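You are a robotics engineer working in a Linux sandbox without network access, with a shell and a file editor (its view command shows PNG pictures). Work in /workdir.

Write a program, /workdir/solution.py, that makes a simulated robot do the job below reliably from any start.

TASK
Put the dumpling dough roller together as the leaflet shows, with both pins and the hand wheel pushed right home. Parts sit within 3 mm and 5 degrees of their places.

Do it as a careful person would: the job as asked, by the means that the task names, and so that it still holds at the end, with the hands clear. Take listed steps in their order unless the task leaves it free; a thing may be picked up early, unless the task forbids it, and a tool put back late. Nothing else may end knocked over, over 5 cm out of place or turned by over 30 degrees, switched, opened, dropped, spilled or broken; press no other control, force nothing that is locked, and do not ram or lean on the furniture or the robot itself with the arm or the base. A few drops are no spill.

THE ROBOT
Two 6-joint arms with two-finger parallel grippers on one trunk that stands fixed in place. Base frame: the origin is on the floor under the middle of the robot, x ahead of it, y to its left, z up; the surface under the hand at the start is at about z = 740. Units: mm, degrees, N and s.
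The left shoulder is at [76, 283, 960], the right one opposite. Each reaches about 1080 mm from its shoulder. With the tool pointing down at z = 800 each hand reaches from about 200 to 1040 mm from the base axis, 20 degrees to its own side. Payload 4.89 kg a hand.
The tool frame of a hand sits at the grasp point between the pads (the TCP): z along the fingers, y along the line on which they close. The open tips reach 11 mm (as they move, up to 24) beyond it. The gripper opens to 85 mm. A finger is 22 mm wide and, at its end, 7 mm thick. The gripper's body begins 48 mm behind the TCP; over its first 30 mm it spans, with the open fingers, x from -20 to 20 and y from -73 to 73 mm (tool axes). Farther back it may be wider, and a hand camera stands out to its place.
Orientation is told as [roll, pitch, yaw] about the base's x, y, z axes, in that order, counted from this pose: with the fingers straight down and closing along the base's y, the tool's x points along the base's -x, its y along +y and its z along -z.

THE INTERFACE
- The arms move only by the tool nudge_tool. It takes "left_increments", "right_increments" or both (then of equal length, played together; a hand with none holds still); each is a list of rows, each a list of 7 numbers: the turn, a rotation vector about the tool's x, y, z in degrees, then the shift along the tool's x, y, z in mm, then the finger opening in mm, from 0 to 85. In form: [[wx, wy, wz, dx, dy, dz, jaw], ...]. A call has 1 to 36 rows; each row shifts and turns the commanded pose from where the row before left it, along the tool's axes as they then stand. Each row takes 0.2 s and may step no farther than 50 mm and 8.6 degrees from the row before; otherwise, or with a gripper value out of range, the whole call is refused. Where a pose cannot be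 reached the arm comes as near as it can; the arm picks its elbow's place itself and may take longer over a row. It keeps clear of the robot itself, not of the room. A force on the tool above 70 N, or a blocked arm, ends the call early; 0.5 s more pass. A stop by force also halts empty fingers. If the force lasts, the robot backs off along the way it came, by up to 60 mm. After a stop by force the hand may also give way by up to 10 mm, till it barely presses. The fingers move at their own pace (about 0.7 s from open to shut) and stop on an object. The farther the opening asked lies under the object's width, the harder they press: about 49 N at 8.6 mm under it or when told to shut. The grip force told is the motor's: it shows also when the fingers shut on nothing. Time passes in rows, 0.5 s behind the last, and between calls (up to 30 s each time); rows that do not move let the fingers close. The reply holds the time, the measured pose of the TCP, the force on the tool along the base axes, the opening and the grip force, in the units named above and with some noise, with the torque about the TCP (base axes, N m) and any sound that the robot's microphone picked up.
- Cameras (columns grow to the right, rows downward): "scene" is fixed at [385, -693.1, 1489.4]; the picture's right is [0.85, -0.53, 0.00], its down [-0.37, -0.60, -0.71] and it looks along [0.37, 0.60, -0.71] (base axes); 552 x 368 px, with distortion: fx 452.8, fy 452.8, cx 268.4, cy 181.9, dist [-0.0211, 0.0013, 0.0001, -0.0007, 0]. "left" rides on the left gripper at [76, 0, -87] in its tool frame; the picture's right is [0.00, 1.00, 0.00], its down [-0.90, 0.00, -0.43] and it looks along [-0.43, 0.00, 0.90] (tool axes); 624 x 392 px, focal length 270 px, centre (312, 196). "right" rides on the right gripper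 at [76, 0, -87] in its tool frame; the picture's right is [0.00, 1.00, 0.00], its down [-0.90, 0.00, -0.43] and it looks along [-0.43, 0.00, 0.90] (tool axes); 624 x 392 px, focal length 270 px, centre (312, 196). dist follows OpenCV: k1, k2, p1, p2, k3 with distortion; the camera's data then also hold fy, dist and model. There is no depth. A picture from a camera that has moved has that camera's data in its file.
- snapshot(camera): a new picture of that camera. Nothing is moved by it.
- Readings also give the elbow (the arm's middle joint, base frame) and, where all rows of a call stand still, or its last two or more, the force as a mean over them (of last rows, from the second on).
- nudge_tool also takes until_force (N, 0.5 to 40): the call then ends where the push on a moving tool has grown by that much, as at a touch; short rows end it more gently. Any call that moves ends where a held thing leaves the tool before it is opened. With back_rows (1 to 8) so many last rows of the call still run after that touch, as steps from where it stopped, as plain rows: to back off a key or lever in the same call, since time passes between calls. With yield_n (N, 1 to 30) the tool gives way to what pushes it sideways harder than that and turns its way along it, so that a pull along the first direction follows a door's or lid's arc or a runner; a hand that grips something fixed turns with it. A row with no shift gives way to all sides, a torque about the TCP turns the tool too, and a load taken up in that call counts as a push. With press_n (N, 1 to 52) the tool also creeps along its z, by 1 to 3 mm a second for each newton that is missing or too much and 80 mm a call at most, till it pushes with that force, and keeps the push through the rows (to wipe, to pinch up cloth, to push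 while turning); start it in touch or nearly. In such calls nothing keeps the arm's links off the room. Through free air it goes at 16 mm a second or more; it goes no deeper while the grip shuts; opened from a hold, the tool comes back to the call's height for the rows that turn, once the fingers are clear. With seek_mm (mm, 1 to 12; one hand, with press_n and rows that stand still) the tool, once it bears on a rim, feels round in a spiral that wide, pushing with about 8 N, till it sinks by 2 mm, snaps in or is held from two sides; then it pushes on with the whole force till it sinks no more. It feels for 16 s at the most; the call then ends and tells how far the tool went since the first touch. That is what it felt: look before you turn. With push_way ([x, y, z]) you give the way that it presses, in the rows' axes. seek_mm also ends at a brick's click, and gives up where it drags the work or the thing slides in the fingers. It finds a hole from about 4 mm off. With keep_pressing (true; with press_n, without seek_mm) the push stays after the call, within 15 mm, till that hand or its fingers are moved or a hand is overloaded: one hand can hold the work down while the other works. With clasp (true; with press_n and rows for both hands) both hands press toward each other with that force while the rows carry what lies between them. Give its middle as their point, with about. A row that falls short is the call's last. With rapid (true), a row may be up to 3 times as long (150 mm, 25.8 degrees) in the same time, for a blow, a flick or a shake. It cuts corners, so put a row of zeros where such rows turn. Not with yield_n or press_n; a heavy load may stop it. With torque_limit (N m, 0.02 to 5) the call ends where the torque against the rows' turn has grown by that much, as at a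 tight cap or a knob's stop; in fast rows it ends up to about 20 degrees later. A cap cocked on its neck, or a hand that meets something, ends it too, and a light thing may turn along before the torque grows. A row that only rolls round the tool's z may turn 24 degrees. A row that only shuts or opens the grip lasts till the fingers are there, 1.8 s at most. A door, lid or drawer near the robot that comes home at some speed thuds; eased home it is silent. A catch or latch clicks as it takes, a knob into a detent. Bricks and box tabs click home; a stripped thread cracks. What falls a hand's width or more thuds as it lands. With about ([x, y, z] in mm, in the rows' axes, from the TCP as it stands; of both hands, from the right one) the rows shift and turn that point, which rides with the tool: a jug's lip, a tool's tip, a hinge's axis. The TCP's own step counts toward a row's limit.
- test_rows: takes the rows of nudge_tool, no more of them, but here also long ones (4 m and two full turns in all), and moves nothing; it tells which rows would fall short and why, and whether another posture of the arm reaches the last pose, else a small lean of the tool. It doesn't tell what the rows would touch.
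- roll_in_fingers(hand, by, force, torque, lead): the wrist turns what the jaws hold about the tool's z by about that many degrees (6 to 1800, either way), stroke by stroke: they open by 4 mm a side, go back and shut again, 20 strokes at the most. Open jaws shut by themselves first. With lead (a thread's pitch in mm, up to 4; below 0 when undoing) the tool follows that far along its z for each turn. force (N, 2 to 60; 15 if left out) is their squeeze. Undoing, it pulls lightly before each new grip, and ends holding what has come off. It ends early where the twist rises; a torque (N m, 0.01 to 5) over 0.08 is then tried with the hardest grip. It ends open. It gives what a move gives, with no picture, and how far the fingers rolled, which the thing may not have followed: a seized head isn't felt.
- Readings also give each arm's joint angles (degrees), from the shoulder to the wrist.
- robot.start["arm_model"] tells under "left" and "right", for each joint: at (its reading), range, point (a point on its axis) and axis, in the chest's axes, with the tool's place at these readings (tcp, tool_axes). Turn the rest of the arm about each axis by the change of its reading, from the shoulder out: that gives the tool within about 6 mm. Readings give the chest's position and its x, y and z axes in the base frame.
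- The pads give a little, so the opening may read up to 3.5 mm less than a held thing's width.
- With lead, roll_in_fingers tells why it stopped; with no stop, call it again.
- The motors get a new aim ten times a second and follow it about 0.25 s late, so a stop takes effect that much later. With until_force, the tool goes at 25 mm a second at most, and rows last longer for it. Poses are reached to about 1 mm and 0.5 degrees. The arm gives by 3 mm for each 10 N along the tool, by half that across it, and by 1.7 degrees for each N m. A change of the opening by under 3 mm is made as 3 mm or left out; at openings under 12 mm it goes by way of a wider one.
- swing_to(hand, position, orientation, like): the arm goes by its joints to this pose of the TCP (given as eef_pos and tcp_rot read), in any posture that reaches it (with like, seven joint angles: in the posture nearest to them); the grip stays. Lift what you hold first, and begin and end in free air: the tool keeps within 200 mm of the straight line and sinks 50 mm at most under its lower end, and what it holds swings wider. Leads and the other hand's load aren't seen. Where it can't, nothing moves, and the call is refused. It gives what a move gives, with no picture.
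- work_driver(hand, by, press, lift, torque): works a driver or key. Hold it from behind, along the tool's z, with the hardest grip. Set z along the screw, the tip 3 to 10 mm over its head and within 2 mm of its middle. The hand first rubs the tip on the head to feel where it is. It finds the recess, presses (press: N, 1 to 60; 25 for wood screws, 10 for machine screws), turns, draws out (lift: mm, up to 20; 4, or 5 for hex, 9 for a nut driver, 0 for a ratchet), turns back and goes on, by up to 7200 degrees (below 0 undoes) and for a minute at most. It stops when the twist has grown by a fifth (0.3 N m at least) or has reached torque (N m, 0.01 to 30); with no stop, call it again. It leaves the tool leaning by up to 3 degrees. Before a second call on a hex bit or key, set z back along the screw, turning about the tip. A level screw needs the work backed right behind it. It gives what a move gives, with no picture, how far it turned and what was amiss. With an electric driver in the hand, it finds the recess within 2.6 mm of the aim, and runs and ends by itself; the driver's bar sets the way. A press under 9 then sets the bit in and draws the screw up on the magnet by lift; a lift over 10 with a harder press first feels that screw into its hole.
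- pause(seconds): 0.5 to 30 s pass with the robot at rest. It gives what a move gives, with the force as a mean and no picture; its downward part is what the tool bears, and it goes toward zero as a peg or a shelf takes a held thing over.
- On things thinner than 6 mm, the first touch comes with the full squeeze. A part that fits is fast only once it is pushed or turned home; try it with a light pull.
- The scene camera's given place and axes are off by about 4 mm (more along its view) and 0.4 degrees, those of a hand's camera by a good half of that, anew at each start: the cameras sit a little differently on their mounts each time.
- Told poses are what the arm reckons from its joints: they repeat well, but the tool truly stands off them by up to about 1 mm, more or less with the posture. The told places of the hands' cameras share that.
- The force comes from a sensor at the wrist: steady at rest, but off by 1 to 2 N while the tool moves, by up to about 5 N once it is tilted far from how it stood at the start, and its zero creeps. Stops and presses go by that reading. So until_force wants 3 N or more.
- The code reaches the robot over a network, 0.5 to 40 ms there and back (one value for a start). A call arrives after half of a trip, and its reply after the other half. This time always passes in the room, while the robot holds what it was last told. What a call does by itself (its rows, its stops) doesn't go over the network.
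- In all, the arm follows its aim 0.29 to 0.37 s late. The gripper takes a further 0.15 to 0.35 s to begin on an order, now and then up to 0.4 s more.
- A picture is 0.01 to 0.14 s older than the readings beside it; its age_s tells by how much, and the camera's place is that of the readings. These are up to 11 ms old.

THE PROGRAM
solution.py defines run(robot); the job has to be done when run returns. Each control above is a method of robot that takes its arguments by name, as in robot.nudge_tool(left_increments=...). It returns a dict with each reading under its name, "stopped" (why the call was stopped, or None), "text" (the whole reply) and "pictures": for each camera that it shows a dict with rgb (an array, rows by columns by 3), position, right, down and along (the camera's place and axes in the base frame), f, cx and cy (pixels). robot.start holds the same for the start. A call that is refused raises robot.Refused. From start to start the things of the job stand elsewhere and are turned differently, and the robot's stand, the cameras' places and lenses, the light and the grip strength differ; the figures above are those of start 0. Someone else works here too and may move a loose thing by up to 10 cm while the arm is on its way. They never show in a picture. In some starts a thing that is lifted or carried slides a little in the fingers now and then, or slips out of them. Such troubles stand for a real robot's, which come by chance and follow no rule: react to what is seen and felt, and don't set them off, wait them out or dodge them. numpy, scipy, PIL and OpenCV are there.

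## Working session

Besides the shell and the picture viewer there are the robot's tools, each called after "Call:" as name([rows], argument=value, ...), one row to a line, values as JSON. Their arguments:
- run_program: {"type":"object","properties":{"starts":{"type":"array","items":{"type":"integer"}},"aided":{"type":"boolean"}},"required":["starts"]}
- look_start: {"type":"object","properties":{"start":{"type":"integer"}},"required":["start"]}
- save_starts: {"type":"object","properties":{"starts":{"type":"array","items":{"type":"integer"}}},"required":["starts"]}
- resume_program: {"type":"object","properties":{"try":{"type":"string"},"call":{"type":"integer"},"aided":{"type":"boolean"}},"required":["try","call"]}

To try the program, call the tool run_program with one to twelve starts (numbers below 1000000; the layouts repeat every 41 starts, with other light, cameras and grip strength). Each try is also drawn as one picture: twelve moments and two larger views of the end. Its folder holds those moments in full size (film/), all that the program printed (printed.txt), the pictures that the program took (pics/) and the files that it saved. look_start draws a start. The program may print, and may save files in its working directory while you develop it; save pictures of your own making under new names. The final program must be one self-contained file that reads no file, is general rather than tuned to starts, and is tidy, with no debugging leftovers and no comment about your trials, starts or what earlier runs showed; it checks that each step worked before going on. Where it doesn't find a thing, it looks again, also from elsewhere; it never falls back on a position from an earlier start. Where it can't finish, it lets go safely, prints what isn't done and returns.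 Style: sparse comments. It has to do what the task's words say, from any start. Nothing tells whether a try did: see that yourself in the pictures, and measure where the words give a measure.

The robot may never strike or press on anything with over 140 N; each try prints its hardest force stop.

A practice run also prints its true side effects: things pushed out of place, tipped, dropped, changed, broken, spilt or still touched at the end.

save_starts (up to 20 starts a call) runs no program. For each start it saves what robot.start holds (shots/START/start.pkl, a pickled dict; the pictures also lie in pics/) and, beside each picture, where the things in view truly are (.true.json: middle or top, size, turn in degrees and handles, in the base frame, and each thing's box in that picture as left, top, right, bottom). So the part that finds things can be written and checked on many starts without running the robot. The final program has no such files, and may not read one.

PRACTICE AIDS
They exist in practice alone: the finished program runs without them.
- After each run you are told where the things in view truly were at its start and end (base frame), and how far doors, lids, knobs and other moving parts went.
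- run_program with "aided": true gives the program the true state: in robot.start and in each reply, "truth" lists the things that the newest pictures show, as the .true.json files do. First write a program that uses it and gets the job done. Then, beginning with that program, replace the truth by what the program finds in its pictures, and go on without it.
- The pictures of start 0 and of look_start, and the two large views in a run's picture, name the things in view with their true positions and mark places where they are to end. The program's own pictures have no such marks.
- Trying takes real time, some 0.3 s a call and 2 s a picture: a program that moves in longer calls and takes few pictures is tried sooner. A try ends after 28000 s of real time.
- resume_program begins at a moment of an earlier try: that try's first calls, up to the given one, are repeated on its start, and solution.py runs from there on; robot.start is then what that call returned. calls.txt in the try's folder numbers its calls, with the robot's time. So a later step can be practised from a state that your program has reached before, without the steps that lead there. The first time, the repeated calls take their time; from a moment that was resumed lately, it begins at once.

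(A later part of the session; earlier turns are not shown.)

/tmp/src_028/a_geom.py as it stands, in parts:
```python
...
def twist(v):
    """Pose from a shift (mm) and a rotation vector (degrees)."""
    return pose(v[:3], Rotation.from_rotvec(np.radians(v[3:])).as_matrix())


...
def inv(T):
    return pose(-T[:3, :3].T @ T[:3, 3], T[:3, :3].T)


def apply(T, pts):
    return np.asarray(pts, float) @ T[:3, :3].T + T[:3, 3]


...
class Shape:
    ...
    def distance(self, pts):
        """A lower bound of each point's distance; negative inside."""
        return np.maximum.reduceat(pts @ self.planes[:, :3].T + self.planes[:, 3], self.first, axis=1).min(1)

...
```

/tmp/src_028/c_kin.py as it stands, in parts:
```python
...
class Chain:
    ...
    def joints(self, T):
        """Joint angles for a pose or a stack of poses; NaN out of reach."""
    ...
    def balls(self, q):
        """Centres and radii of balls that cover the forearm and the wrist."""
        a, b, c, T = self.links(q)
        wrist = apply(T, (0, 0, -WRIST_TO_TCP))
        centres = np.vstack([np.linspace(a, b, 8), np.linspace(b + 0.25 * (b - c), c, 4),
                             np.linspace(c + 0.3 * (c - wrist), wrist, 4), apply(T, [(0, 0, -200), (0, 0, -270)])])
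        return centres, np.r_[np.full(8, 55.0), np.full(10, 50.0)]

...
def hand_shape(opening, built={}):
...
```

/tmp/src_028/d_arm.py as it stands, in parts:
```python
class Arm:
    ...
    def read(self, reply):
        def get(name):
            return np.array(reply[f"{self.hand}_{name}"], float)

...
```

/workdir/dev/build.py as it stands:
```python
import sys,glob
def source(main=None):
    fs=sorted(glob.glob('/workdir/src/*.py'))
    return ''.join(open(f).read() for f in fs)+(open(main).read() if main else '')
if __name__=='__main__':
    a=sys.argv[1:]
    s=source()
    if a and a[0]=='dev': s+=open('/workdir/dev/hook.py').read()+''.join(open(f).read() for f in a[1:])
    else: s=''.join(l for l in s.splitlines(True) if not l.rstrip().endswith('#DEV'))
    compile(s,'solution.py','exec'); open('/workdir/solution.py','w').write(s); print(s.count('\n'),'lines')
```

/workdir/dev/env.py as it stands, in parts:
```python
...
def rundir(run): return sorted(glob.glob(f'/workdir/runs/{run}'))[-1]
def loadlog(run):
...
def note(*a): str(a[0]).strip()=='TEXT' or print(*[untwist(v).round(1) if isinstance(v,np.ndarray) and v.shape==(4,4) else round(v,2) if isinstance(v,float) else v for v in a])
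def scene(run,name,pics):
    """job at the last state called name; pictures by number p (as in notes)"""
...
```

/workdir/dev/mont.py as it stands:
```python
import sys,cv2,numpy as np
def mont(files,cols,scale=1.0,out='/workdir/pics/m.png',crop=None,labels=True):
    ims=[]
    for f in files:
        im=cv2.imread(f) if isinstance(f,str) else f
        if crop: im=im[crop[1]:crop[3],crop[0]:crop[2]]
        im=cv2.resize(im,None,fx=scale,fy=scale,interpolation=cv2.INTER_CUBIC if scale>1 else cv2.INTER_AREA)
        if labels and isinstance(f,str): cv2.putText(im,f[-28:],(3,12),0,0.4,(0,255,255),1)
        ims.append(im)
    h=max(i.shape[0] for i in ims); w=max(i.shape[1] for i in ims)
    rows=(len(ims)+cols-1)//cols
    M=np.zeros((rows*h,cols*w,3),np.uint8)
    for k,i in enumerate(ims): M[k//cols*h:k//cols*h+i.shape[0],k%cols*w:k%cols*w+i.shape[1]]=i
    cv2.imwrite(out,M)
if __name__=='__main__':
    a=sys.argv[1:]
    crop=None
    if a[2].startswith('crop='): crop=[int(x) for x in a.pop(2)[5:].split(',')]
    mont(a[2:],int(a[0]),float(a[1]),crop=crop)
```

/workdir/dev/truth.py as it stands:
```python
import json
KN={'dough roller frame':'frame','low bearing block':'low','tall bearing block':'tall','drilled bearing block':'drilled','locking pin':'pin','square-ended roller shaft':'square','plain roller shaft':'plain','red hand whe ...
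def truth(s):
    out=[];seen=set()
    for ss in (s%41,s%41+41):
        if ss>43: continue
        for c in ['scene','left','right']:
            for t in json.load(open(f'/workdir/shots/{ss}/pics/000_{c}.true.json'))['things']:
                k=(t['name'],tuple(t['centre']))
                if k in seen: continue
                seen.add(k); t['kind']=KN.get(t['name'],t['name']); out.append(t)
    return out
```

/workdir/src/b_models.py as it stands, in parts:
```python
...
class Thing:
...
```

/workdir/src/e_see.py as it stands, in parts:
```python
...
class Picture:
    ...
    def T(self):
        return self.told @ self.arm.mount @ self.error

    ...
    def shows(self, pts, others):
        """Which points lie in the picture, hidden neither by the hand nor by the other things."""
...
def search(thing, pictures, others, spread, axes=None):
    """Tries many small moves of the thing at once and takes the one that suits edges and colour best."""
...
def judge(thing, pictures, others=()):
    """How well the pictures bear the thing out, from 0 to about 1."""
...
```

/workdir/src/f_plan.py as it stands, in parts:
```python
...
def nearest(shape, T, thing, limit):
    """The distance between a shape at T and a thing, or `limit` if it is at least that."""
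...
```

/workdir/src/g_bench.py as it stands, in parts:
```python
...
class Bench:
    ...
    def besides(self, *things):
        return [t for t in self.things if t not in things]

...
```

View /workdir/pics/m.png

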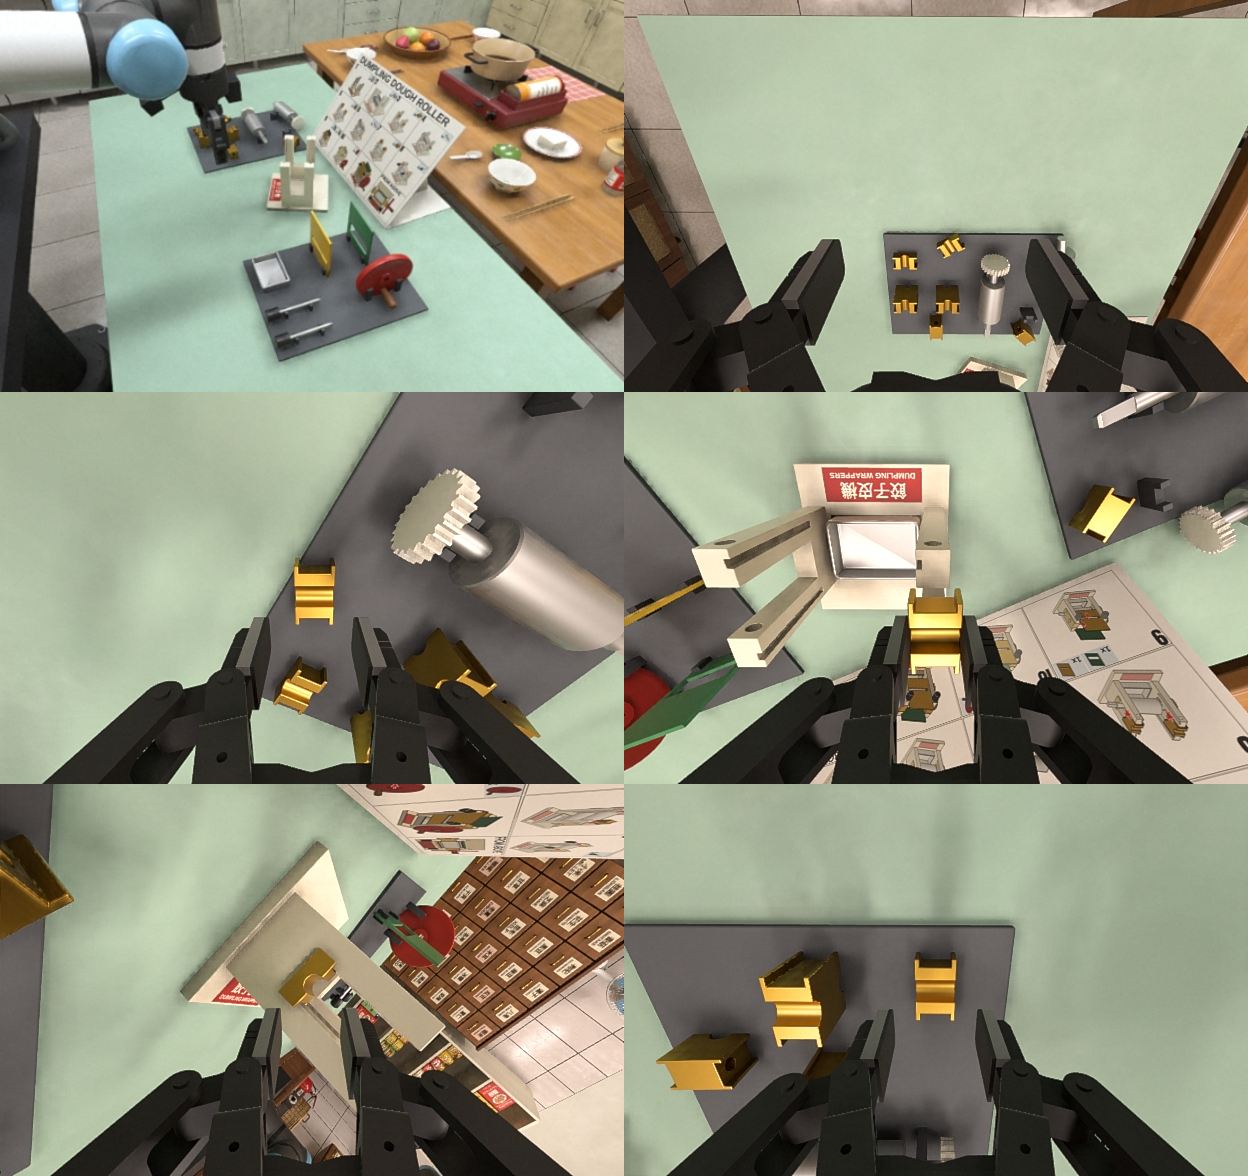

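```bash
cd /workdir && cat > /tmp/v17.py <<'E'
exec(open('/workdir/dev/env.py').read())
run='032_start16'; d=rundir(run); L=loadlog(run)
job,P=scene(run,0,list(range(1,25)))
r=[t for t in job.things if t.kind=='plain'][0]
for k,p in enumerate(P,1):
    o=job.besides(r)
    if p.shows(apply(r.T,r.shape.skin),o).mean()>.1:
        t=Thing('plain',r.T); s0=judge(t,[p],o); 
        for _ in range(2): search(t,[p],o,np.array((3,8,.5,.1,.3,3)))
        note(k,p.arm.hand,s0,judge(t,[p],o),t.T[:3,3]-r.T[:3,3])
arm=job.arms[0]; T=None
for i,(n,kw,rep) in enumerate(L[:90]):
    if n=='nudge_tool' and 'left_increments' in kw and T is not None:
        m=[];U=T
        for row in kw['left_increments']:
            U=U@twist(np.roll(row[:6],3)); c,rad=arm.chain.balls(arm.chain.joints(U))
            m.append((nearest(hand_shape(row[6]),U,r,200),(r.shape.distance(apply(inv(r.T),c))-rad).min()))
        m=np.min(m,0)
        if m.min()<110: note(i,rep['time'],m,rep['left_wrist_force'])
    if 'left_width' in rep: arm.read(rep); T=arm.pose
print(sorted(os.listdir(d+'/film')))
E
python3 /tmp/v17.py
```

```text
1 left 0.64 0.63 [ 1.   -0.22  0.33]
3 left 0.63 0.62 [-0.13 -0.22 -0.12]
4 left 0.67 0.69 [-0.46 -1.71  0.46]
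5 left 0.62 0.61 [ 0.45 -1.   -0.44]
6 left 0.71 0.69 [-0.21 -0.49 -0.31]
7 left 0.61 0.62 [ 0.46 -0.29 -0.48]
8 left 0.59 0.57 [ 0.68 -1.16 -0.49]
14 right 0.63 0.64 [-0.73  0.35 -0.07]
21 left 0.37 0.31 [ 4.1  -1.06  0.17]
61 152.0 [ 94.07 238.68] [0.0, -0.4, 0.2]
62 153.4 [ 95.49 239.17] [0.1, -0.3, 0.3]
64 154.6 [ 93.01 233.91] [-0.2, -0.2, 0.0]
65 156.9 [ 80.83 205.17] [0.1, 0.0, 0.5]
66 158.6 [ 81.   205.41] [0.2, -0.2, 0.4]
67 160.3 [ 83.35 210.7 ] [-0.2, -0.8, -1.6]
69 168.2 [ 99.93 250.03] [0.1, -0.3, -0.4]
78 195.4 [ 51.91 116.94] [2.1, 1.6, 3.3]
81 205.1 [ 86.01 156.89] [-0.1, -0.1, 0.3]
['00_0s.png', '01_29s.png', '02_58s.png', '03_108s.png', '04_145s.png', '05_195s.png', '06_267s.png', '07_339s.png', '08_423s.png', '09_528s.png', '10_656s.png', '11_809s.png']
```

```bash
cd /workdir && cat > solution.py <<'E'
def run(robot):
    for k in range(10):
        r = robot.snapshot(camera="scene")
        print(30 * k, [(t["centre"], t.get("turn")) for t in r["truth"] if "plain" in t["name"]])
        t = robot.pause(seconds=30)["text"]
        if "heard" in t: print("thud")
E
```

```text
(no output)
```

Call:
run_program(starts=[16], aided=true)

```text
start 16: the program ran to its end; ended at 306 s after 20 calls; force stops 0; side effects: none; picture: runs/033_start16/film.png
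truly, at the start (base frame, mm): dough roller frame middle [797.0, -60.0, 813.0], turned -116.0 degrees; low bearing block middle [627.0, 315.0, 755.0], turned -90.0 degrees; tall bearing block middle [627.0, 240.0, 769.0], turned -90.0 degrees; drilled bearing block middle [682.0, 158.0, 762.0], turned 1.0 degrees; locking pin middle [650.0, -396.0, 767.0], turned -92.0 degrees; low bearing block middle [706.0, 348.0, 755.0], turned -60.0 degrees; tall bearing block middle [702.0, 240.0, 769.0], turned -90.0 degrees; drilled bearing block middle [856.0, 144.0, 762.0], turned -138.0 degrees; locking pin middle [648.0, -454.0, 767.0], turned -92.0 degrees; square-ended roller shaft middle [780.0, 239.0, 776.0], turned -90.0 degrees; plain roller shaft middle [899.0, 297.0, 768.0], turned 100.0 degrees; red hand wheel middle [830.0, -435.0, 806.0], turned -92.0 degrees; flour tray middle [640.0, -290.0, 759.0], turned -92.0 degrees; yellow guard plate middle [750.0, -294.0, 806.0], turned -92.0 degrees; green outlet plate middle [840.0, -296.0, 806.0], turned -92.0 degrees; grey parts board middle [748.0, -359.0, 763.0], turned -92.0 degrees
truly, at the end (base frame, mm): dough roller frame middle [797.0, -60.0, 813.0], turned -116.0 degrees; low bearing block middle [627.0, 315.0, 755.0], turned -90.0 degrees; tall bearing block middle [627.0, 240.0, 769.0], turned -90.0 degrees; drilled bearing block middle [682.0, 158.0, 762.0], turned 1.0 degrees; locking pin middle [650.0, -396.0, 767.0], turned -92.0 degrees; low bearing block middle [706.0, 348.0, 755.0], turned -60.0 degrees; tall bearing block middle [702.0, 240.0, 769.0], turned -90.0 degrees; drilled bearing block middle [856.0, 144.0, 762.0], turned -138.0 degrees; locking pin middle [648.0, -454.0, 767.0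], turned -92.0 degrees; square-ended roller shaft middle [780.0, 239.0, 776.0], turned -90.0 degrees; plain roller shaft middle [899.0, 297.0, 768.0], turned 100.0 degrees; red hand wheel middle [830.0, -435.0, 806.0], turned -92.0 degrees; flour tray middle [640.0, -290.0, 759.0], turned -92.0 degrees; yellow guard plate middle [750.0, -294.0, 806.0], turned -92.0 degrees; green outlet plate middle [840.0, -296.0, 806.0], turned -92.0 degrees; grey parts board middle [748.0, -359.0, 763.0], turned -92.0 degrees
0 [([899.0, 297.0, 768.0], None)]
30 [([899.0, 297.0, 768.0], None)]
60 [([899.0, 297.0, 768.0], None)]
90 [([899.0, 297.0, 768.0], None)]
120 [([899.0, 297.0, 768.0], None)]
150 [([899.0, 297.0, 768.0], None)]
180 [([899.0, 297.0, 768.0], None)]
210 [([899.0, 297.0, 768.0], None)]
240 [([899.0, 297.0, 768.0], None)]
270 [([899.0, 297.0, 768.0], None)]
```

```bash
cd /workdir; python3 dev/build.py; grep -v "share\|survey" runs/032_start32/notes.txt | sed -n '/shaft/,$p' | cut -d' ' -f2- | cut -c1-175 | head -28
```

```text
2049 lines
p94 t788   shaft [0.4 0.0 71.2 -0.2 0.0 0.0] 0.69@-1 0.69@2 0.66@8 0.57@24 0.48@35 0.46@43 0.51@58 0.59@70 0.64@80 0.68@87
p94 t788 hand wheel 6.42 r1 r11 l11 l0 right short None at [779.9 -393.3 806.8] G [1.5 0.0 52.8 127.3 -127.3 0.0]
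p95 t797   pick 0.91 0.81 [-0.1 0.6 -0.1 -3.1 0.1 0.0]
p95 t804   lifted 0.10 [0.5 0.3 -2.5]
p95 t804  hand wheel 6.42 r2 r11 l11 l0 right short None
p96 t814   in hand 0.80 [-6.4 0.3 0.0 6.0] 0.78 [-6.3 0.3 0.0 6.0] 0.74 [0.7 -0.2 0.0 -1.2]
p96 t817   laid [0.2 0.5 1.2 -0.1 0.1 0.0] [0.2 0.0 -1.1]
p97 t821   lies [2.7 -1.4 2.5 0.2 1.2 1.7]
p97 t821 hand wheel 1.37 l12 l0 left short 8 at [516.6 -75.4 801.7] G [1.5 0.0 59.8 127.3 -127.3 0.0]
p98 t835   pick 0.80 0.81 [-1.3 -0.2 0.0 0.8 0.5 -0.2]
p98 t841   lifted 0.10 [1.1 -0.4 -3.1]
p98 t841  hand wheel 1.00 l13 l0 left short 8
p98 t862   posted [-144.9 251.0 77.6] [0.3 -1.0 0.0]
p100 t862   in hand 0.84 [12.2 1.9 0.0 -7.8]
p100 t862   SLID [12.2 0.0 1.9 0.0 -7.8 0.0]
p100 t862  hand wheel 6.45 l0 l13 l11 l0 left short None
p101 t879   in hand 0.77 [-2.9 -0.0 -0.0 -0.1] 0.73 [-2.3 -2.1 -0.1 -0.1] 0.70 [9.1 0.5 -0.0 -8.6]
p101 t882   laid [-0.0 0.3 0.7 0.0 0.2 0.2] [0.6 -1.4 -2.1]
p102 t886   lies [0.4 2.7 -0.1 4.8 -0.2 -0.9]
p102 t886 hand wheel 1.37 l12 l0 left short 8 at [521.1 -77.5 799.5] G [1.5 0.0 59.8 127.3 -127.3 0.0]
p103 t889   pick 0.93 0.81 [0.1 0.3 -0.3 -11.7 0.1 0.1]
p103 t889 hand wheel 1.38 l13 l0 left short 8 at [521.2 -77.9 799.2] G [1.5 0.0 59.8 127.3 -127.3 0.0]
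p104 t892   pick 0.90 0.81 [0.1 -0.0 -0.3 11.9 -0.1 -0.1]
p104 t892 hand wheel 1.37 l12 l0 left short 8 at [521.1 -77.8 798.9] G [1.5 0.0 59.8 127.3 -127.3 0.0]
p105 t895   pick 0.93 0.81 [-0.0 0.4 -0.3 -11.8 0.1 0.0]
p105 t895 hand wheel 1.38 l13 l0 left short 8 at [521.4 -78.2 798.6] G [1.5 0.0 59.8 127.3 -127.3 0.0]
p106 t898   pick 0.90 0.81 [-0.1 -0.4 -0.3 11.8 -0.1 -0.1]
p106 t898 hand wheel 1.37 l12 l0 left short 8 at [521.3 -77.7 798.3] G [1.5 0.0 59.8 127.3 -127.3 0.0]
```

```bash
cd /workdir && python3 - <<'E'
exec(open('/workdir/dev/env.py').read())
d=rundir('032_start16')
ims=[cv2.imread(f'{d}/film/{f}') for f in ('03_108s.png','04_145s.png','05_195s.png','06_267s.png')]
print(ims[0].shape)
mont(ims,2)
L=loadlog('032_start16')
for i in range(60,89):
    n,k,r=L[i]
    if n=='nudge_tool': print(i,r['time'],np.round(r['left_eef_pos']),r['left_wrist_force'],r['stopped'] and r['stopped'][:40],k.get('until_force'))
E
```

```text
(400, 640, 3)
61 152.0 [706. 351. 823.] [0.0, -0.4, 0.2] None None
62 153.4 [706. 351. 823.] [0.1, -0.3, 0.3] None None
64 154.6 [708. 348. 816.] [-0.2, -0.2, 0.0] None None
65 156.9 [707. 348. 778.] [0.1, 0.0, 0.5] None 7
66 158.6 [707. 348. 778.] [0.2, -0.2, 0.4] None None
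67 160.3 [707. 348. 808.] [-0.2, -0.8, -1.6] None None
69 168.2 [821.  -7. 927.] [0.1, -0.3, -0.4] None None
71 169.8 [820.  -8. 922.] [0.2, -0.2, -0.6] None 8
72 171.0 [820.  -8. 918.] [0.1, -0.5, 0.8] stopped in row 2 (left hand): the force  5
73 182.8 [821.  -8. 838.] [0.0, -0.4, -0.7] None None
74 184.1 [821.  -9. 843.] [0.4, -0.4, -1.0] None None
75 185.9 [821.  -9. 843.] [0.3, -0.5, -0.4] None None
76 187.6 [821.  -9. 888.] [-0.1, -0.6, -0.3] None None
78 195.4 [837.  64. 846.] [2.1, 1.6, 3.3] None None
81 205.1 [628. 316. 820.] [-0.1, -0.1, 0.3] None None
82 206.4 [628. 316. 820.] [0.0, -0.2, 0.2] None None
84 207.6 [627. 316. 813.] [0.3, -0.1, 0.1] None None
85 209.9 [627. 316. 776.] [0.1, -0.4, 0.1] None 7
86 211.3 [627. 316. 776.] [0.1, -0.5, 0.5] None None
87 213.0 [627. 316. 805.] [0.2, -0.3, -1.6] None None
```

View /workdir/pics/m.png

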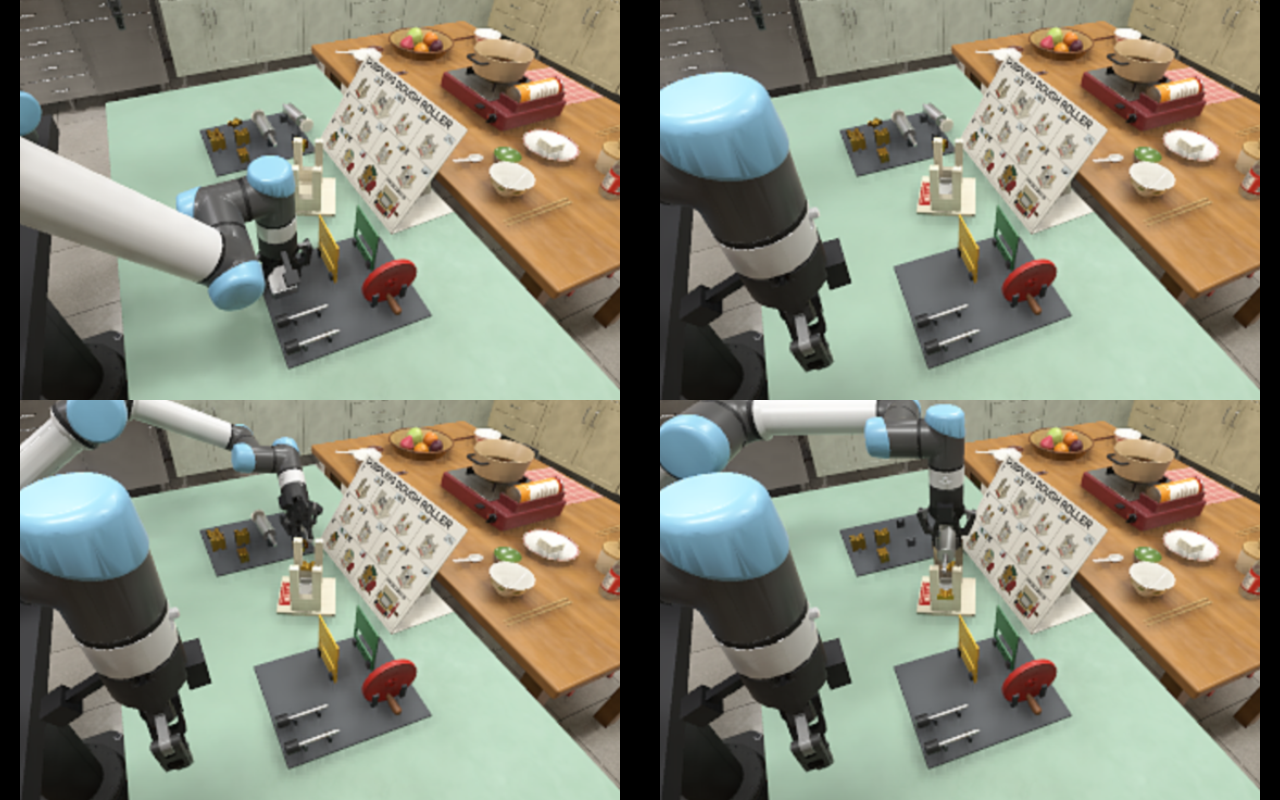

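```bash
cd /workdir; wc -l src/* solution.py; cat src/h_job.py
```

```text
   189 src/a_geom.py
   119 src/b_models.py
    96 src/c_kin.py
    92 src/d_arm.py
   494 src/e_see.py
   464 src/f_plan.py
   228 src/g_bench.py
   407 src/h_job.py
  2049 solution.py
  4138 total


# ---------------------------------------------------------------- the job

EDGE_ON = ("green", "yellow", "wheel")
PECKS = [(0, 0), (0, 0)] + [(r * np.cos(a), r * np.sin(a)) for r, n in ((0.8, 6), (1.4, 8), (2.0, 8)) for a in np.arange(n) * 3.77]


class Job(Bench):
    def pick(self, move, part):
        """Takes the part from where it lies, or from the other hand."""
        arm, before, giver = move.arm, part.T, self.other(move.arm)
        self.travel(arm, part.T @ move.pull @ move.G @ shift(z=-BACK_OFF))
        self.failed.append((arm, arm.aim))
        arm.go(jaw=move.opening)
        picture, others = self.look(arm), self.besides(part)
        score = self.sight(part, [picture], (2,) * 6 if giver.load else ON_TABLE)
        note("  pick", score, part.score, inv(before) @ part.T)  #DEV
        if score < (0.35 if giver.load else 0.62 * part.score):
            part.T = before
            raise Trouble(f"the {part.kind} part is not where it was")
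        overturned = Thing(part.kind, part.T @ FLIPPED)
        if part.kind in ("low", "drilled", "tray") and evidence(overturned, picture, others) > evidence(part, picture, others) + 15:
            part.T = overturned.T
            note("  OVERTURNED")  #DEV
        if not giver.load and np.any(np.greater(apart(before, part.T), (4, 6))):
            self.failed.pop()
            return
        grip = part.T @ move.pull @ move.G
        above = grip @ shift(z=8 - BACK_OFF)
        stages = np.arange(move.opening, move.width + 20, -12) if apart(move.pull, np.eye(4))[1] > 1 else [move.width]
        entry = grip @ deeper(move.width, max(stages, default=move.width))
        arm.go(above)
        if not arm.go(entry, until_force=7) and apart(arm.pose, entry)[0] > 2.5:
            note("  pick stopped", inv(grip) @ arm.pose, arm.force)  #DEV
            arm.go(above)
            raise Trouble("the fingers met something")
        for jaw in stages[1:]:
            arm.go(grip @ deeper(move.width, jaw), jaw=jaw, free=False)
        arm.go(jaw=move.width - 12, rest=2, free=False)
        arm.grip = move
        if not self.holds(arm):
            note("  closed", arm.width, move.width, inv(grip) @ arm.pose, arm.force)  #DEV
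            arm.go(jaw=move.opening, rest=2)
            arm.go(above)
            raise Trouble("the grip missed")
        self.failed.pop()
        arm.load, arm.hold, arm.rest = part, inv(move.G), grip if giver.load else moved(grip, 30 * Z)
        if giver.load:
            self.let_go(giver, giver.grip.opening - giver.grip.width, shift(z=-2 * BACK_OFF))
        elif not arm.go(moved(arm.aim, 30 * Z), step=8):
            raise Trouble("the part could not be lifted")
        note("  lifted", arm.width - move.width, arm.force)  #DEV

    def holds(self, arm):
        return max(arm.grip.width - 4.5, 1.5) < arm.width < arm.grip.width + 2.5

    def in_hand(self, arm, pictures, match, knocked=False):
        """Fits the held part as the pads allow it to sit. One view must show clearly that it has slid before that is believed."""
        part, slid, fits = arm.load, untwist(arm.hold @ arm.grip.G), []

        def suppose(T, spread, doubt, rounds=1):
            part.T = T
            scores = [match(part, pictures, spread, arm.pose) for _ in range(rounds)]
            fits.append((scores[-1] - doubt, self.seen_frame, part.T))

        if part.kind == "tray" or part.kind in EDGE_ON and (arm.grip.width > 13 or np.abs(slid[3::2]).max() > 1.5):
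            start, loose = arm.hold, np.array((2, 0.4, 3, 1.5, 3, 1.5))
        else:
            start, loose = twist(slid * (1, 0, 1, 0, 1, 0)) @ inv(arm.grip.G), np.array((2, 0.1, 3, 0.12, 4, 0.15))
        for firmness, doubt in (((1, 1, 0.05, 1, 0.04, 1), 0), ((1, 1, 1, 1, 0.04, 1), 0.025), (1, 0.06))[2 * (len(pictures) > 1):]:
            suppose(arm.pose @ start, loose * firmness, doubt * (len(pictures) == 1))
        if knocked or max(f[0] for f in fits) < min(0.62, 0.75 * part.score):
            widest = 18 if part.kind in EDGE_ON else 42
            slips = itertools.product(range(-12, 13, 4), [0], range(10, 31, 4), [0], range(-widest, widest + 1, 6), [0])
            tries = [Thing(part.kind, arm.pose @ twist(slip) @ shift(z=-14) @ start) for slip in slips]
            for slipped in sorted(tries, key=lambda t: -judge(t, pictures, self.besides(part)))[:3]:
                suppose(slipped.T, np.maximum(loose, np.array((3, 0.4, 3, 2.5, 4, 2)) * (part.kind in EDGE_ON)), 0.1, 2)
        note("  in hand", *[x for s, _, T in fits for x in (s, untwist(inv(arm.pose) @ T @ inv(start))[[0, 2, 3, 4]])])  #DEV
        _, self.seen_frame, part.T = max(fits, key=lambda option: option[0])
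        arm.hold = inv(arm.pose) @ part.T

    def let_go(self, arm, spare, back):
        arm.load.T, arm.load = arm.pose @ arm.hold, None
        arm.go(jaw=arm.grip.width + spare, rest=3, free=False)
        arm.go(arm.aim @ back, step=12)

    def pass_on(self, move):
        """Sets the held part down to grip it anew, or gives it to the other hand."""
        arm, part = move.arm, move.arm.load
        self.travel(arm, moved(move.target, 30 * Z * (not move.then)) @ inv(arm.hold))
        self.in_hand(arm, [self.look(arm)], self.sight)
        if move.then:
            return self.pick(move.then, part)
        down = move.target @ inv(arm.hold)
        arm.go(moved(down, 20 * Z))
        arm.go(moved(down, -8 * Z), until_force=4, step=5, free=False)
        note("  laid", inv(move.target) @ arm.pose @ arm.hold, arm.force)  #DEV
        if (arm.pose - down)[2, 3] > 6:
            arm.go(moved(down, 30 * Z))
            raise Trouble("something lies where the part was to be set down")
        self.let_go(arm, 10, shift(z=-BACK_OFF))
        self.sight(part, [self.look(arm)], (3, 3, 1, 3, 3, 4))
        note("  lies", inv(move.target) @ part.T)  #DEV

    def follow_shaft(self, seat):
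        """Looks closely at the square end of the roller, and turns and shifts the wheel's seat with it."""
        roller, pictures, fits = next(t for t in self.things if t.kind == "square"), [], []
        axis = self.frame.T @ shift(z=seat.T[2, 3])
        for side in (axis[:3, 0], Z):
            arm = self.watch(roller, apply(axis, SHAPES["shaft"].marks), side, (140, 170, 210, 260), [p.T[:3, 2] for p in pictures])
            pictures.append(self.look(arm))
        end = Thing("shaft", axis)
        roller.shape, roller.T = SHAPES["plain"], axis @ shift(-3)
        for roll in range(0, 90, 9):
            end.T = axis @ turn(X, roll)
            score = self.measure(end, pictures, (1.5, 0.4, 0.4, 3, 0.1, 0.1), axis)
            fits.append((score, inv(self.seen_frame) @ end.T))
        weights = np.exp([score / 0.03 for score, _ in fits])
        roll = np.angle(weights @ [complex(*T[1:3, 1]) ** 4 for _, T in fits], deg=True) / 4
        place = shift(np.average([T[0, 3] for _, T in fits], weights=weights), 0, seat.T[2, 3]) @ turn(X, roll)
        roller.shape, roller.T, seat.T = SHAPES["square"], self.frame.T @ place, place @ shift(WHEEL_ON_SHAFT)
        note("  shaft", place, *[f"{s:.2f}@{heading(T[1:3, 1]):.0f}" for s, T in fits])  #DEV

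    def insert(self, move, seat):
        arm, eye, part = move.arm, self.other(move.arm), move.arm.load
        inside, planned, watchers = inv(self.frame.T) @ move.target, inv(move.G), [arm]
        across, goal = np.eye(3)[seat.way == 0], move.short or (-1.2 if seat.kind == "wheel" else -6)
        self.seen_frame = self.frame.T

        def way():
            return self.seen_frame[:3, :3] @ seat.way

        def tool(short, aside=(0, 0)):
            return self.seen_frame @ moved(inside, np.dot(aside, across) - short * seat.way) @ inv(arm.hold)

        def left():
            return (tool(0) @ arm.hold - arm.pose @ arm.hold)[:3, 3] @ way()

        def slide(short, **options):
            arm.go(moved(arm.aim, (left() - short) * way()), free=False, **options)

        def peck(start, aside, **options):
            arm.go(tool(start, aside), rest=2, until_force=8)
            arm.aim = arm.pose
            arm.go(tool(goal, aside), free=False, **options)
            note("  in", left(), move.short, self.seen_frame[:3, :3].T @ arm.force, inv(self.seen_frame @ inside) @ arm.pose @ arm.hold)  #DEV

        self.travel(arm, tool(seat.travel))
        eye_due = int(seat.kind not in EDGE_ON and self.sees_frame(arm))
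        for attempt, aside in enumerate(PECKS[:7] if seat.kind == "wheel" else PECKS):
            if attempt == eye_due:
                marks = apply(move.target, part.shape.marks)
                marks = np.vstack([marks[marks @ way() >= np.median(marks @ way())] - seat.travel * way(), marks[::4]])
                watchers += [eye] * self.post(eye, part, marks, arm.pose[:3, 1], [tool(move.short), tool(move.short) @ move.back])
            for _ in range(3):
                self.in_hand(arm, [self.look(a) for a in watchers], self.measure, attempt > 0 and seat.kind not in WINDOWS)
                if np.any(np.greater(apart(arm.hold, planned), (5, 7))):
                    note("  SLID", arm.hold @ inv(planned))  #DEV
                    return
                if seat.kind == "tray":
                    # the hand has little room between the posts, so it keeps its planned lean
                    arm.hold = pose(arm.hold[:3, 3], planned[:3, :3])
                if np.all(np.less(apart(arm.pose, tool(seat.travel)), (4, 2))):
                    break
                arm.go(tool(seat.travel), rest=2)
            if seat.kind == "tray":
                arm.go(tool(seat.travel - 4), rest=2)
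                arm.go(tool(14), until_force=5, step=10, free=False)
                for near in PECKS[1:16] if left() < 16 else ():
                    peck(7, near, until_force=3.5, step=1)
                    if not 1.3 < left() < 5:
                        break
            else:
                peck(min(left(), seat.travel) - 4, aside, until_force=5, step=10)
            if move.short + 2 < left() and seat.kind not in EDGE_ON and attempt % 2 == 0 and self.holds(arm):
                arm.feel(way(), 2.5)
                note("  felt", left(), self.seen_frame[:3, :3].T @ arm.force, inv(self.seen_frame @ inside) @ arm.pose @ arm.hold)  #DEV
            if move.short + 2 < left() < seat.depth - (6 if seat.kind == "wheel" else 2) and seat.kind != "tray":
                slide(goal, until_force=12, yield_n=3, step=5)
                note("  on", left(), self.seen_frame[:3, :3].T @ arm.force, inv(self.seen_frame @ inside) @ arm.pose @ arm.hold)  #DEV
            if not self.holds(arm):
                raise Trouble("the part left the fingers")
            if left() < move.short + 2:
                break
            slide(seat.travel, step=10)
        else:
            self.failed.append((arm, arm.aim))
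            raise Trouble(f"the {seat.name} does not go in")
        if left() < move.short - 1.5 and move.short:
            slide(move.short, step=5)
        if seat.kind == "pin" and not move.short:
            slide(-10, until_force=15, step=2)
        self.let_go(arm, 5, move.back)
        seat.entered = part
        self.make_fast(seat, watchers)

    def inspect(self, seat, watchers):
        """How far the part that has entered the seat is short of its place, and how well the pictures bear that out."""
        part, fits, tried = seat.entered, [], []
        inside = seat.fitting(inv(self.frame.T) @ part.T)
        marks, shown = apply(self.frame.T @ inside, part.shape.marks), (inside - inv(self.frame.T) @ part.T)[:3, 3] @ seat.way
        spread = np.r_[0.5 + 3 * np.abs(seat.way), 10 if seat.kind == "wheel" else 1, 1, 1]
        for _ in range(2):
            if tried or not any(self.sees_frame(a) and unseen(marks, apply(a.pose, CAMERA[:3, 3]), self.besides(part)) < 0.8 for a in watchers):
                watchers = [self.watch(part, marks, self.frame.T[:3, int(seat.way[0] != 0)], avoid=tried)]
            pictures = [self.look(a) for a in watchers]
            tried = [p.T[:3, 2] for p in pictures]
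            for short in np.linspace(0, shown, int(max(shown, 0) / 7) + 1 + int(shown > 3)):
                part.T = self.frame.T @ moved(inside, -short * seat.way)
                score = self.measure(part, pictures, spread, pose(part.T[:3, 3], self.frame.T[:3, :3]))
                fits.append((score, self.seen_frame, inv(self.seen_frame) @ part.T))
            part.score, self.seen_frame, seen = max(fits, key=lambda found: found[0])
            part.T = self.frame.T @ seen
            note("  seated", [round(f[0], 2) for f in fits], np.r_[(seen - inside)[:3, 3], untwist(seen @ inv(inside))[3:]])  #DEV
            if part.score > 0.38:
                break
        return (inside - seen)[:3, 3] @ seat.way

    def make_fast(self, seat, watchers=()):
        """Checks a part that has been let go in its seat, and pushes it home where it is short."""
        part = seat.entered
        for force in (10, 18, 26, None):
            short = self.inspect(seat, watchers)
            if part.score < 0.3:
                self.things.remove(part)
                raise Trouble(f"the {seat.name} is not to be seen in its place")
            if short < {"wheel": 0.5 if force == 10 else 1.2, "pin": 1.2}.get(seat.kind, 2.4):
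                part.built, seat.part = True, part
                return
            if not force or seat.kind == "tray":
                break
            watchers = self.push(seat, short, force)
        if seat.way[2]:
            seat.entered = None
        raise Trouble(f"the {seat.name} stays short of its place")

    def push(self, seat, short, force):
        part, way = seat.entered, self.seen_frame[:3, :3] @ seat.way
        home = self.seen_frame @ seat.fitting(inv(self.frame.T) @ part.T)
        for arm, opening, T in itertools.islice(pushes(self.arms, part, home, way, short, self.things), 5):
            start, eye = moved(T, -(short + 7) * way), self.other(arm)
            note("  push", arm.hand, inv(home) @ T, force)  #DEV
            self.park(eye)
            if not self.reach(arm, start @ shift(z=-BACK_OFF)):
                continue
            arm.go(jaw=opening)
            arm.go(start, until_force=6)
            # the wheel takes its roller along, so it is pushed hardly farther than its place
            arm.go(moved(T, (force / 8 + 4 * (seat.kind != "wheel")) * way), until_force=force, step=2, rest=2, free=False)
            note("  pushed", (arm.pose - T)[:3, 3] @ way, bool(arm.stopped), self.seen_frame[:3, :3].T @ arm.force)  #DEV
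            part.T = moved(part.T, (short + min((arm.pose - T)[:3, 3] @ way, 0)) * way)
            arm.go(start, start @ shift(z=-BACK_OFF), step=10)
            marks, side = apply(part.T, part.shape.marks), np.cross(way, Z if abs(way[2]) < 0.7 else self.frame.T[:3, 1])
            return [eye] * self.post(eye, part, marks, side) + [arm]
        if seat.way[2]:
            seat.entered = None
        raise Trouble(f"the {seat.name} cannot be pushed home")

    def shove(self, part):
        for arm, T, by in itertools.islice(shoves(self.arms, part, self.things, self.top), 4):
            note("  shove", arm.hand, T, by)  #DEV
            self.park(self.other(arm))
            arm.go(jaw=0)
            if self.reach(arm, T @ shift(z=-BACK_OFF)):
                arm.go(T @ shift(z=8), until_force=4, free=False)
                arm.go(moved(arm.aim, by), step=8, free=False, press_n=7, push_way=(-arm.aim[2, :3]).tolist())
                note("  shoved", (arm.pose - T)[:3, 3], arm.force, arm.stopped)  #DEV
                arm.aim = arm.pose
                arm.go(moved(arm.aim, 40 * Z), step=10)
                return self.things.remove(part)

    def advance(self, seat):
        """Takes the next step toward filling the seat: a pick, a change of grip, or the putting in."""
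        keep(self, seat.name)  #DEV
        if seat.entered in self.things:
            return self.make_fast(seat)
        held, options = [arm.load for arm in self.arms if arm.load], []
        for part in held or [t for t in self.things if t.kind == seat.kind and not t.built]:
            if not held:
                upright(part)
            options.append((*plan(self.arms, part, seat, self.frame.T @ seat.T, self.frame.T[:3, :3] @ seat.way,
                                  self.things, self.top, self.failed), part))
        cost, move, part = min(options, key=lambda option: option[0], default=(0, None, None))
        if not move:
            if held:
                self.set_aside(next(arm for arm in self.arms if arm.load))
            elif part:
                self.shove(part)
            raise Trouble(f"no grip serves for the {seat.name}" if part else f"the {seat.name} is not to be seen")
        note(" " * bool(held) + seat.name, cost, plan.chain, move.arm.hand, "short", move.short, *[] if held else ["at", part.T[:3, 3], "G", move.G])  #DEV
        self.park(self.other(move.arm))
        if not held:
            self.pick(move, part)
        elif move.short is None:
            self.pass_on(move)
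        else:
            self.insert(move, seat)

    def recover(self):
        for arm in self.arms:
            if arm.load and not self.holds(arm):
                self.things.remove(arm.load)
                arm.load = None
                arm.go(jaw=arm.grip.width + 8, rest=2)
        for arm in sorted(self.arms, key=lambda arm: arm.load is not None):
            self.park(arm)
        self.survey()

    def fill(self, seat):
        self.failed, troubles, handled = [], 0, 0
        for step in range(40):
            try:
                if handled < troubles or step == 0:
                    if handled < troubles:
                        self.recover()
                    if seat.kind == "wheel" and seat.entered not in self.things:
                        self.follow_shaft(seat)
                    handled = troubles
                self.advance(seat)
            except Trouble as trouble:
                note("TROUBLE", trouble)  #DEV
                troubles += 1
                if troubles > 6:
                    raise
            if seat.part:
                return
        raise Trouble(f"the {seat.name} does not stay in its place")

    def drag_frame(self, arm, tools):
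        """Takes the frame by two posts, raises that side a little and draws it along like a barrow, in short legs."""
        G, (mm, degrees) = inv(self.frame.T) @ tools[0], apart(tools[0], tools[-1])
        self.park(self.other(arm))
        self.travel(arm, tools[0] @ shift(z=-BACK_OFF))
        arm.go(jaw=85)
        for leg in np.array_split(tools[1:], int(max(mm / 80, degrees / 35)) + 1):
            score = self.sight(self.frame, [self.look(arm)], (6, 6, 1, 0.15, 0.15, 3))
            self.move_frame(self.frame.T)
            note("  frame", score, inv(arm.pose @ shift(z=BACK_OFF)) @ self.frame.T @ G)  #DEV
            if score < 0.5:
                break
            arm.go(self.frame.T @ G @ shift(z=-BACK_OFF))
            if arm.go(self.frame.T @ G, until_force=7):
                arm.go(jaw=POSTS_WIDTH - 15, rest=3, free=False)
                if abs(arm.width - POSTS_WIDTH) < 3:
                    arm.go(moved(arm.aim, 9 * Z), step=3, rest=2, free=False)
                    arm.go(*[moved(T, 9 * Z) for T in leg], step=8, rest=2, free=False)
                    note("  dragged", inv(leg[-1]) @ arm.pose, arm.force, arm.stopped)  #DEV
                    arm.aim = arm.pose
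                    arm.go(moved(arm.aim, (tools[0] - arm.aim)[2, 3] * Z), step=2, rest=2, yield_n=5, free=False)
                    self.move_frame(arm.pose @ inv(G))
                arm.go(jaw=85, rest=3, free=False)
            arm.go(arm.aim @ shift(z=-BACK_OFF), step=10)
        self.park(arm)
        self.survey()

    def make_room(self):
        """Moves the frame where it stands too far off, or too close to the leaflet, to be built up."""
        for _ in range(3):
            now = awkwardness(self.arms, self.frame.T, self.things, self.top)
            note("awkward", now)  #DEV
            if now.max(initial=0) < 7:
                return
            options = [(awkwardness(self.arms, goal, self.things, self.top).sum() + k, goal, arm, tools)
                       for k, (goal, arm, tools) in enumerate(itertools.islice(drags(self.arms, self.frame, self.things), 4))]
            note("  options", *[x for o in options for x in (o[0], untwist(o[1])[[0, 1, 5]])])  #DEV
            cost, _, arm, tools = min(options, key=lambda option: option[0], default=(np.inf,) * 4)
            if cost > now.sum() - 5:
                return
            self.drag_frame(arm, tools)

    def assemble(self):
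        self.survey()
        self.make_room()
        for seat in self.seats:
            if not seat.part:
                self.fill(seat)

    def finish(self):
        """Sets down whatever is held and takes both hands away."""
        for arm in sorted(self.arms, key=lambda arm: arm.load is not None):
            if arm.load:
                self.set_aside(arm)
            with contextlib.suppress(Trouble):
                self.park(arm)

    def set_aside(self, arm):
        part = arm.load
        level = pose(rot=(arm.pose @ arm.hold)[:3, :3])
        for place in spare_places(part.kind, self.besides(part), self.top)[::12]:
            if self.reach(arm, shift(*place[:2, 3], 40) @ resting(part.kind, level) @ inv(arm.hold)):
                break
        arm.go(moved(arm.aim, (TABLE - 5 - apply(arm.pose @ arm.hold, part.shape.corners)[:, 2].min()) * Z), until_force=4, step=10, free=False)
        self.let_go(arm, 10, shift(z=-BACK_OFF))


def run(robot):
    job = Job(robot)
    for steps in (job.assemble, job.finish):
        try:
            steps()
        except (Trouble, robot.Refused) as trouble:
            note("GAVE UP", trouble)  #DEV
            print(f"Stopped: {trouble}.")
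    undone = [seat.name for seat in job.seats if not seat.part]
    print(f"Not in place: {', '.join(undone)}." if undone else "The dough roller is assembled.")
    keep(job, "end")  #DEV
```

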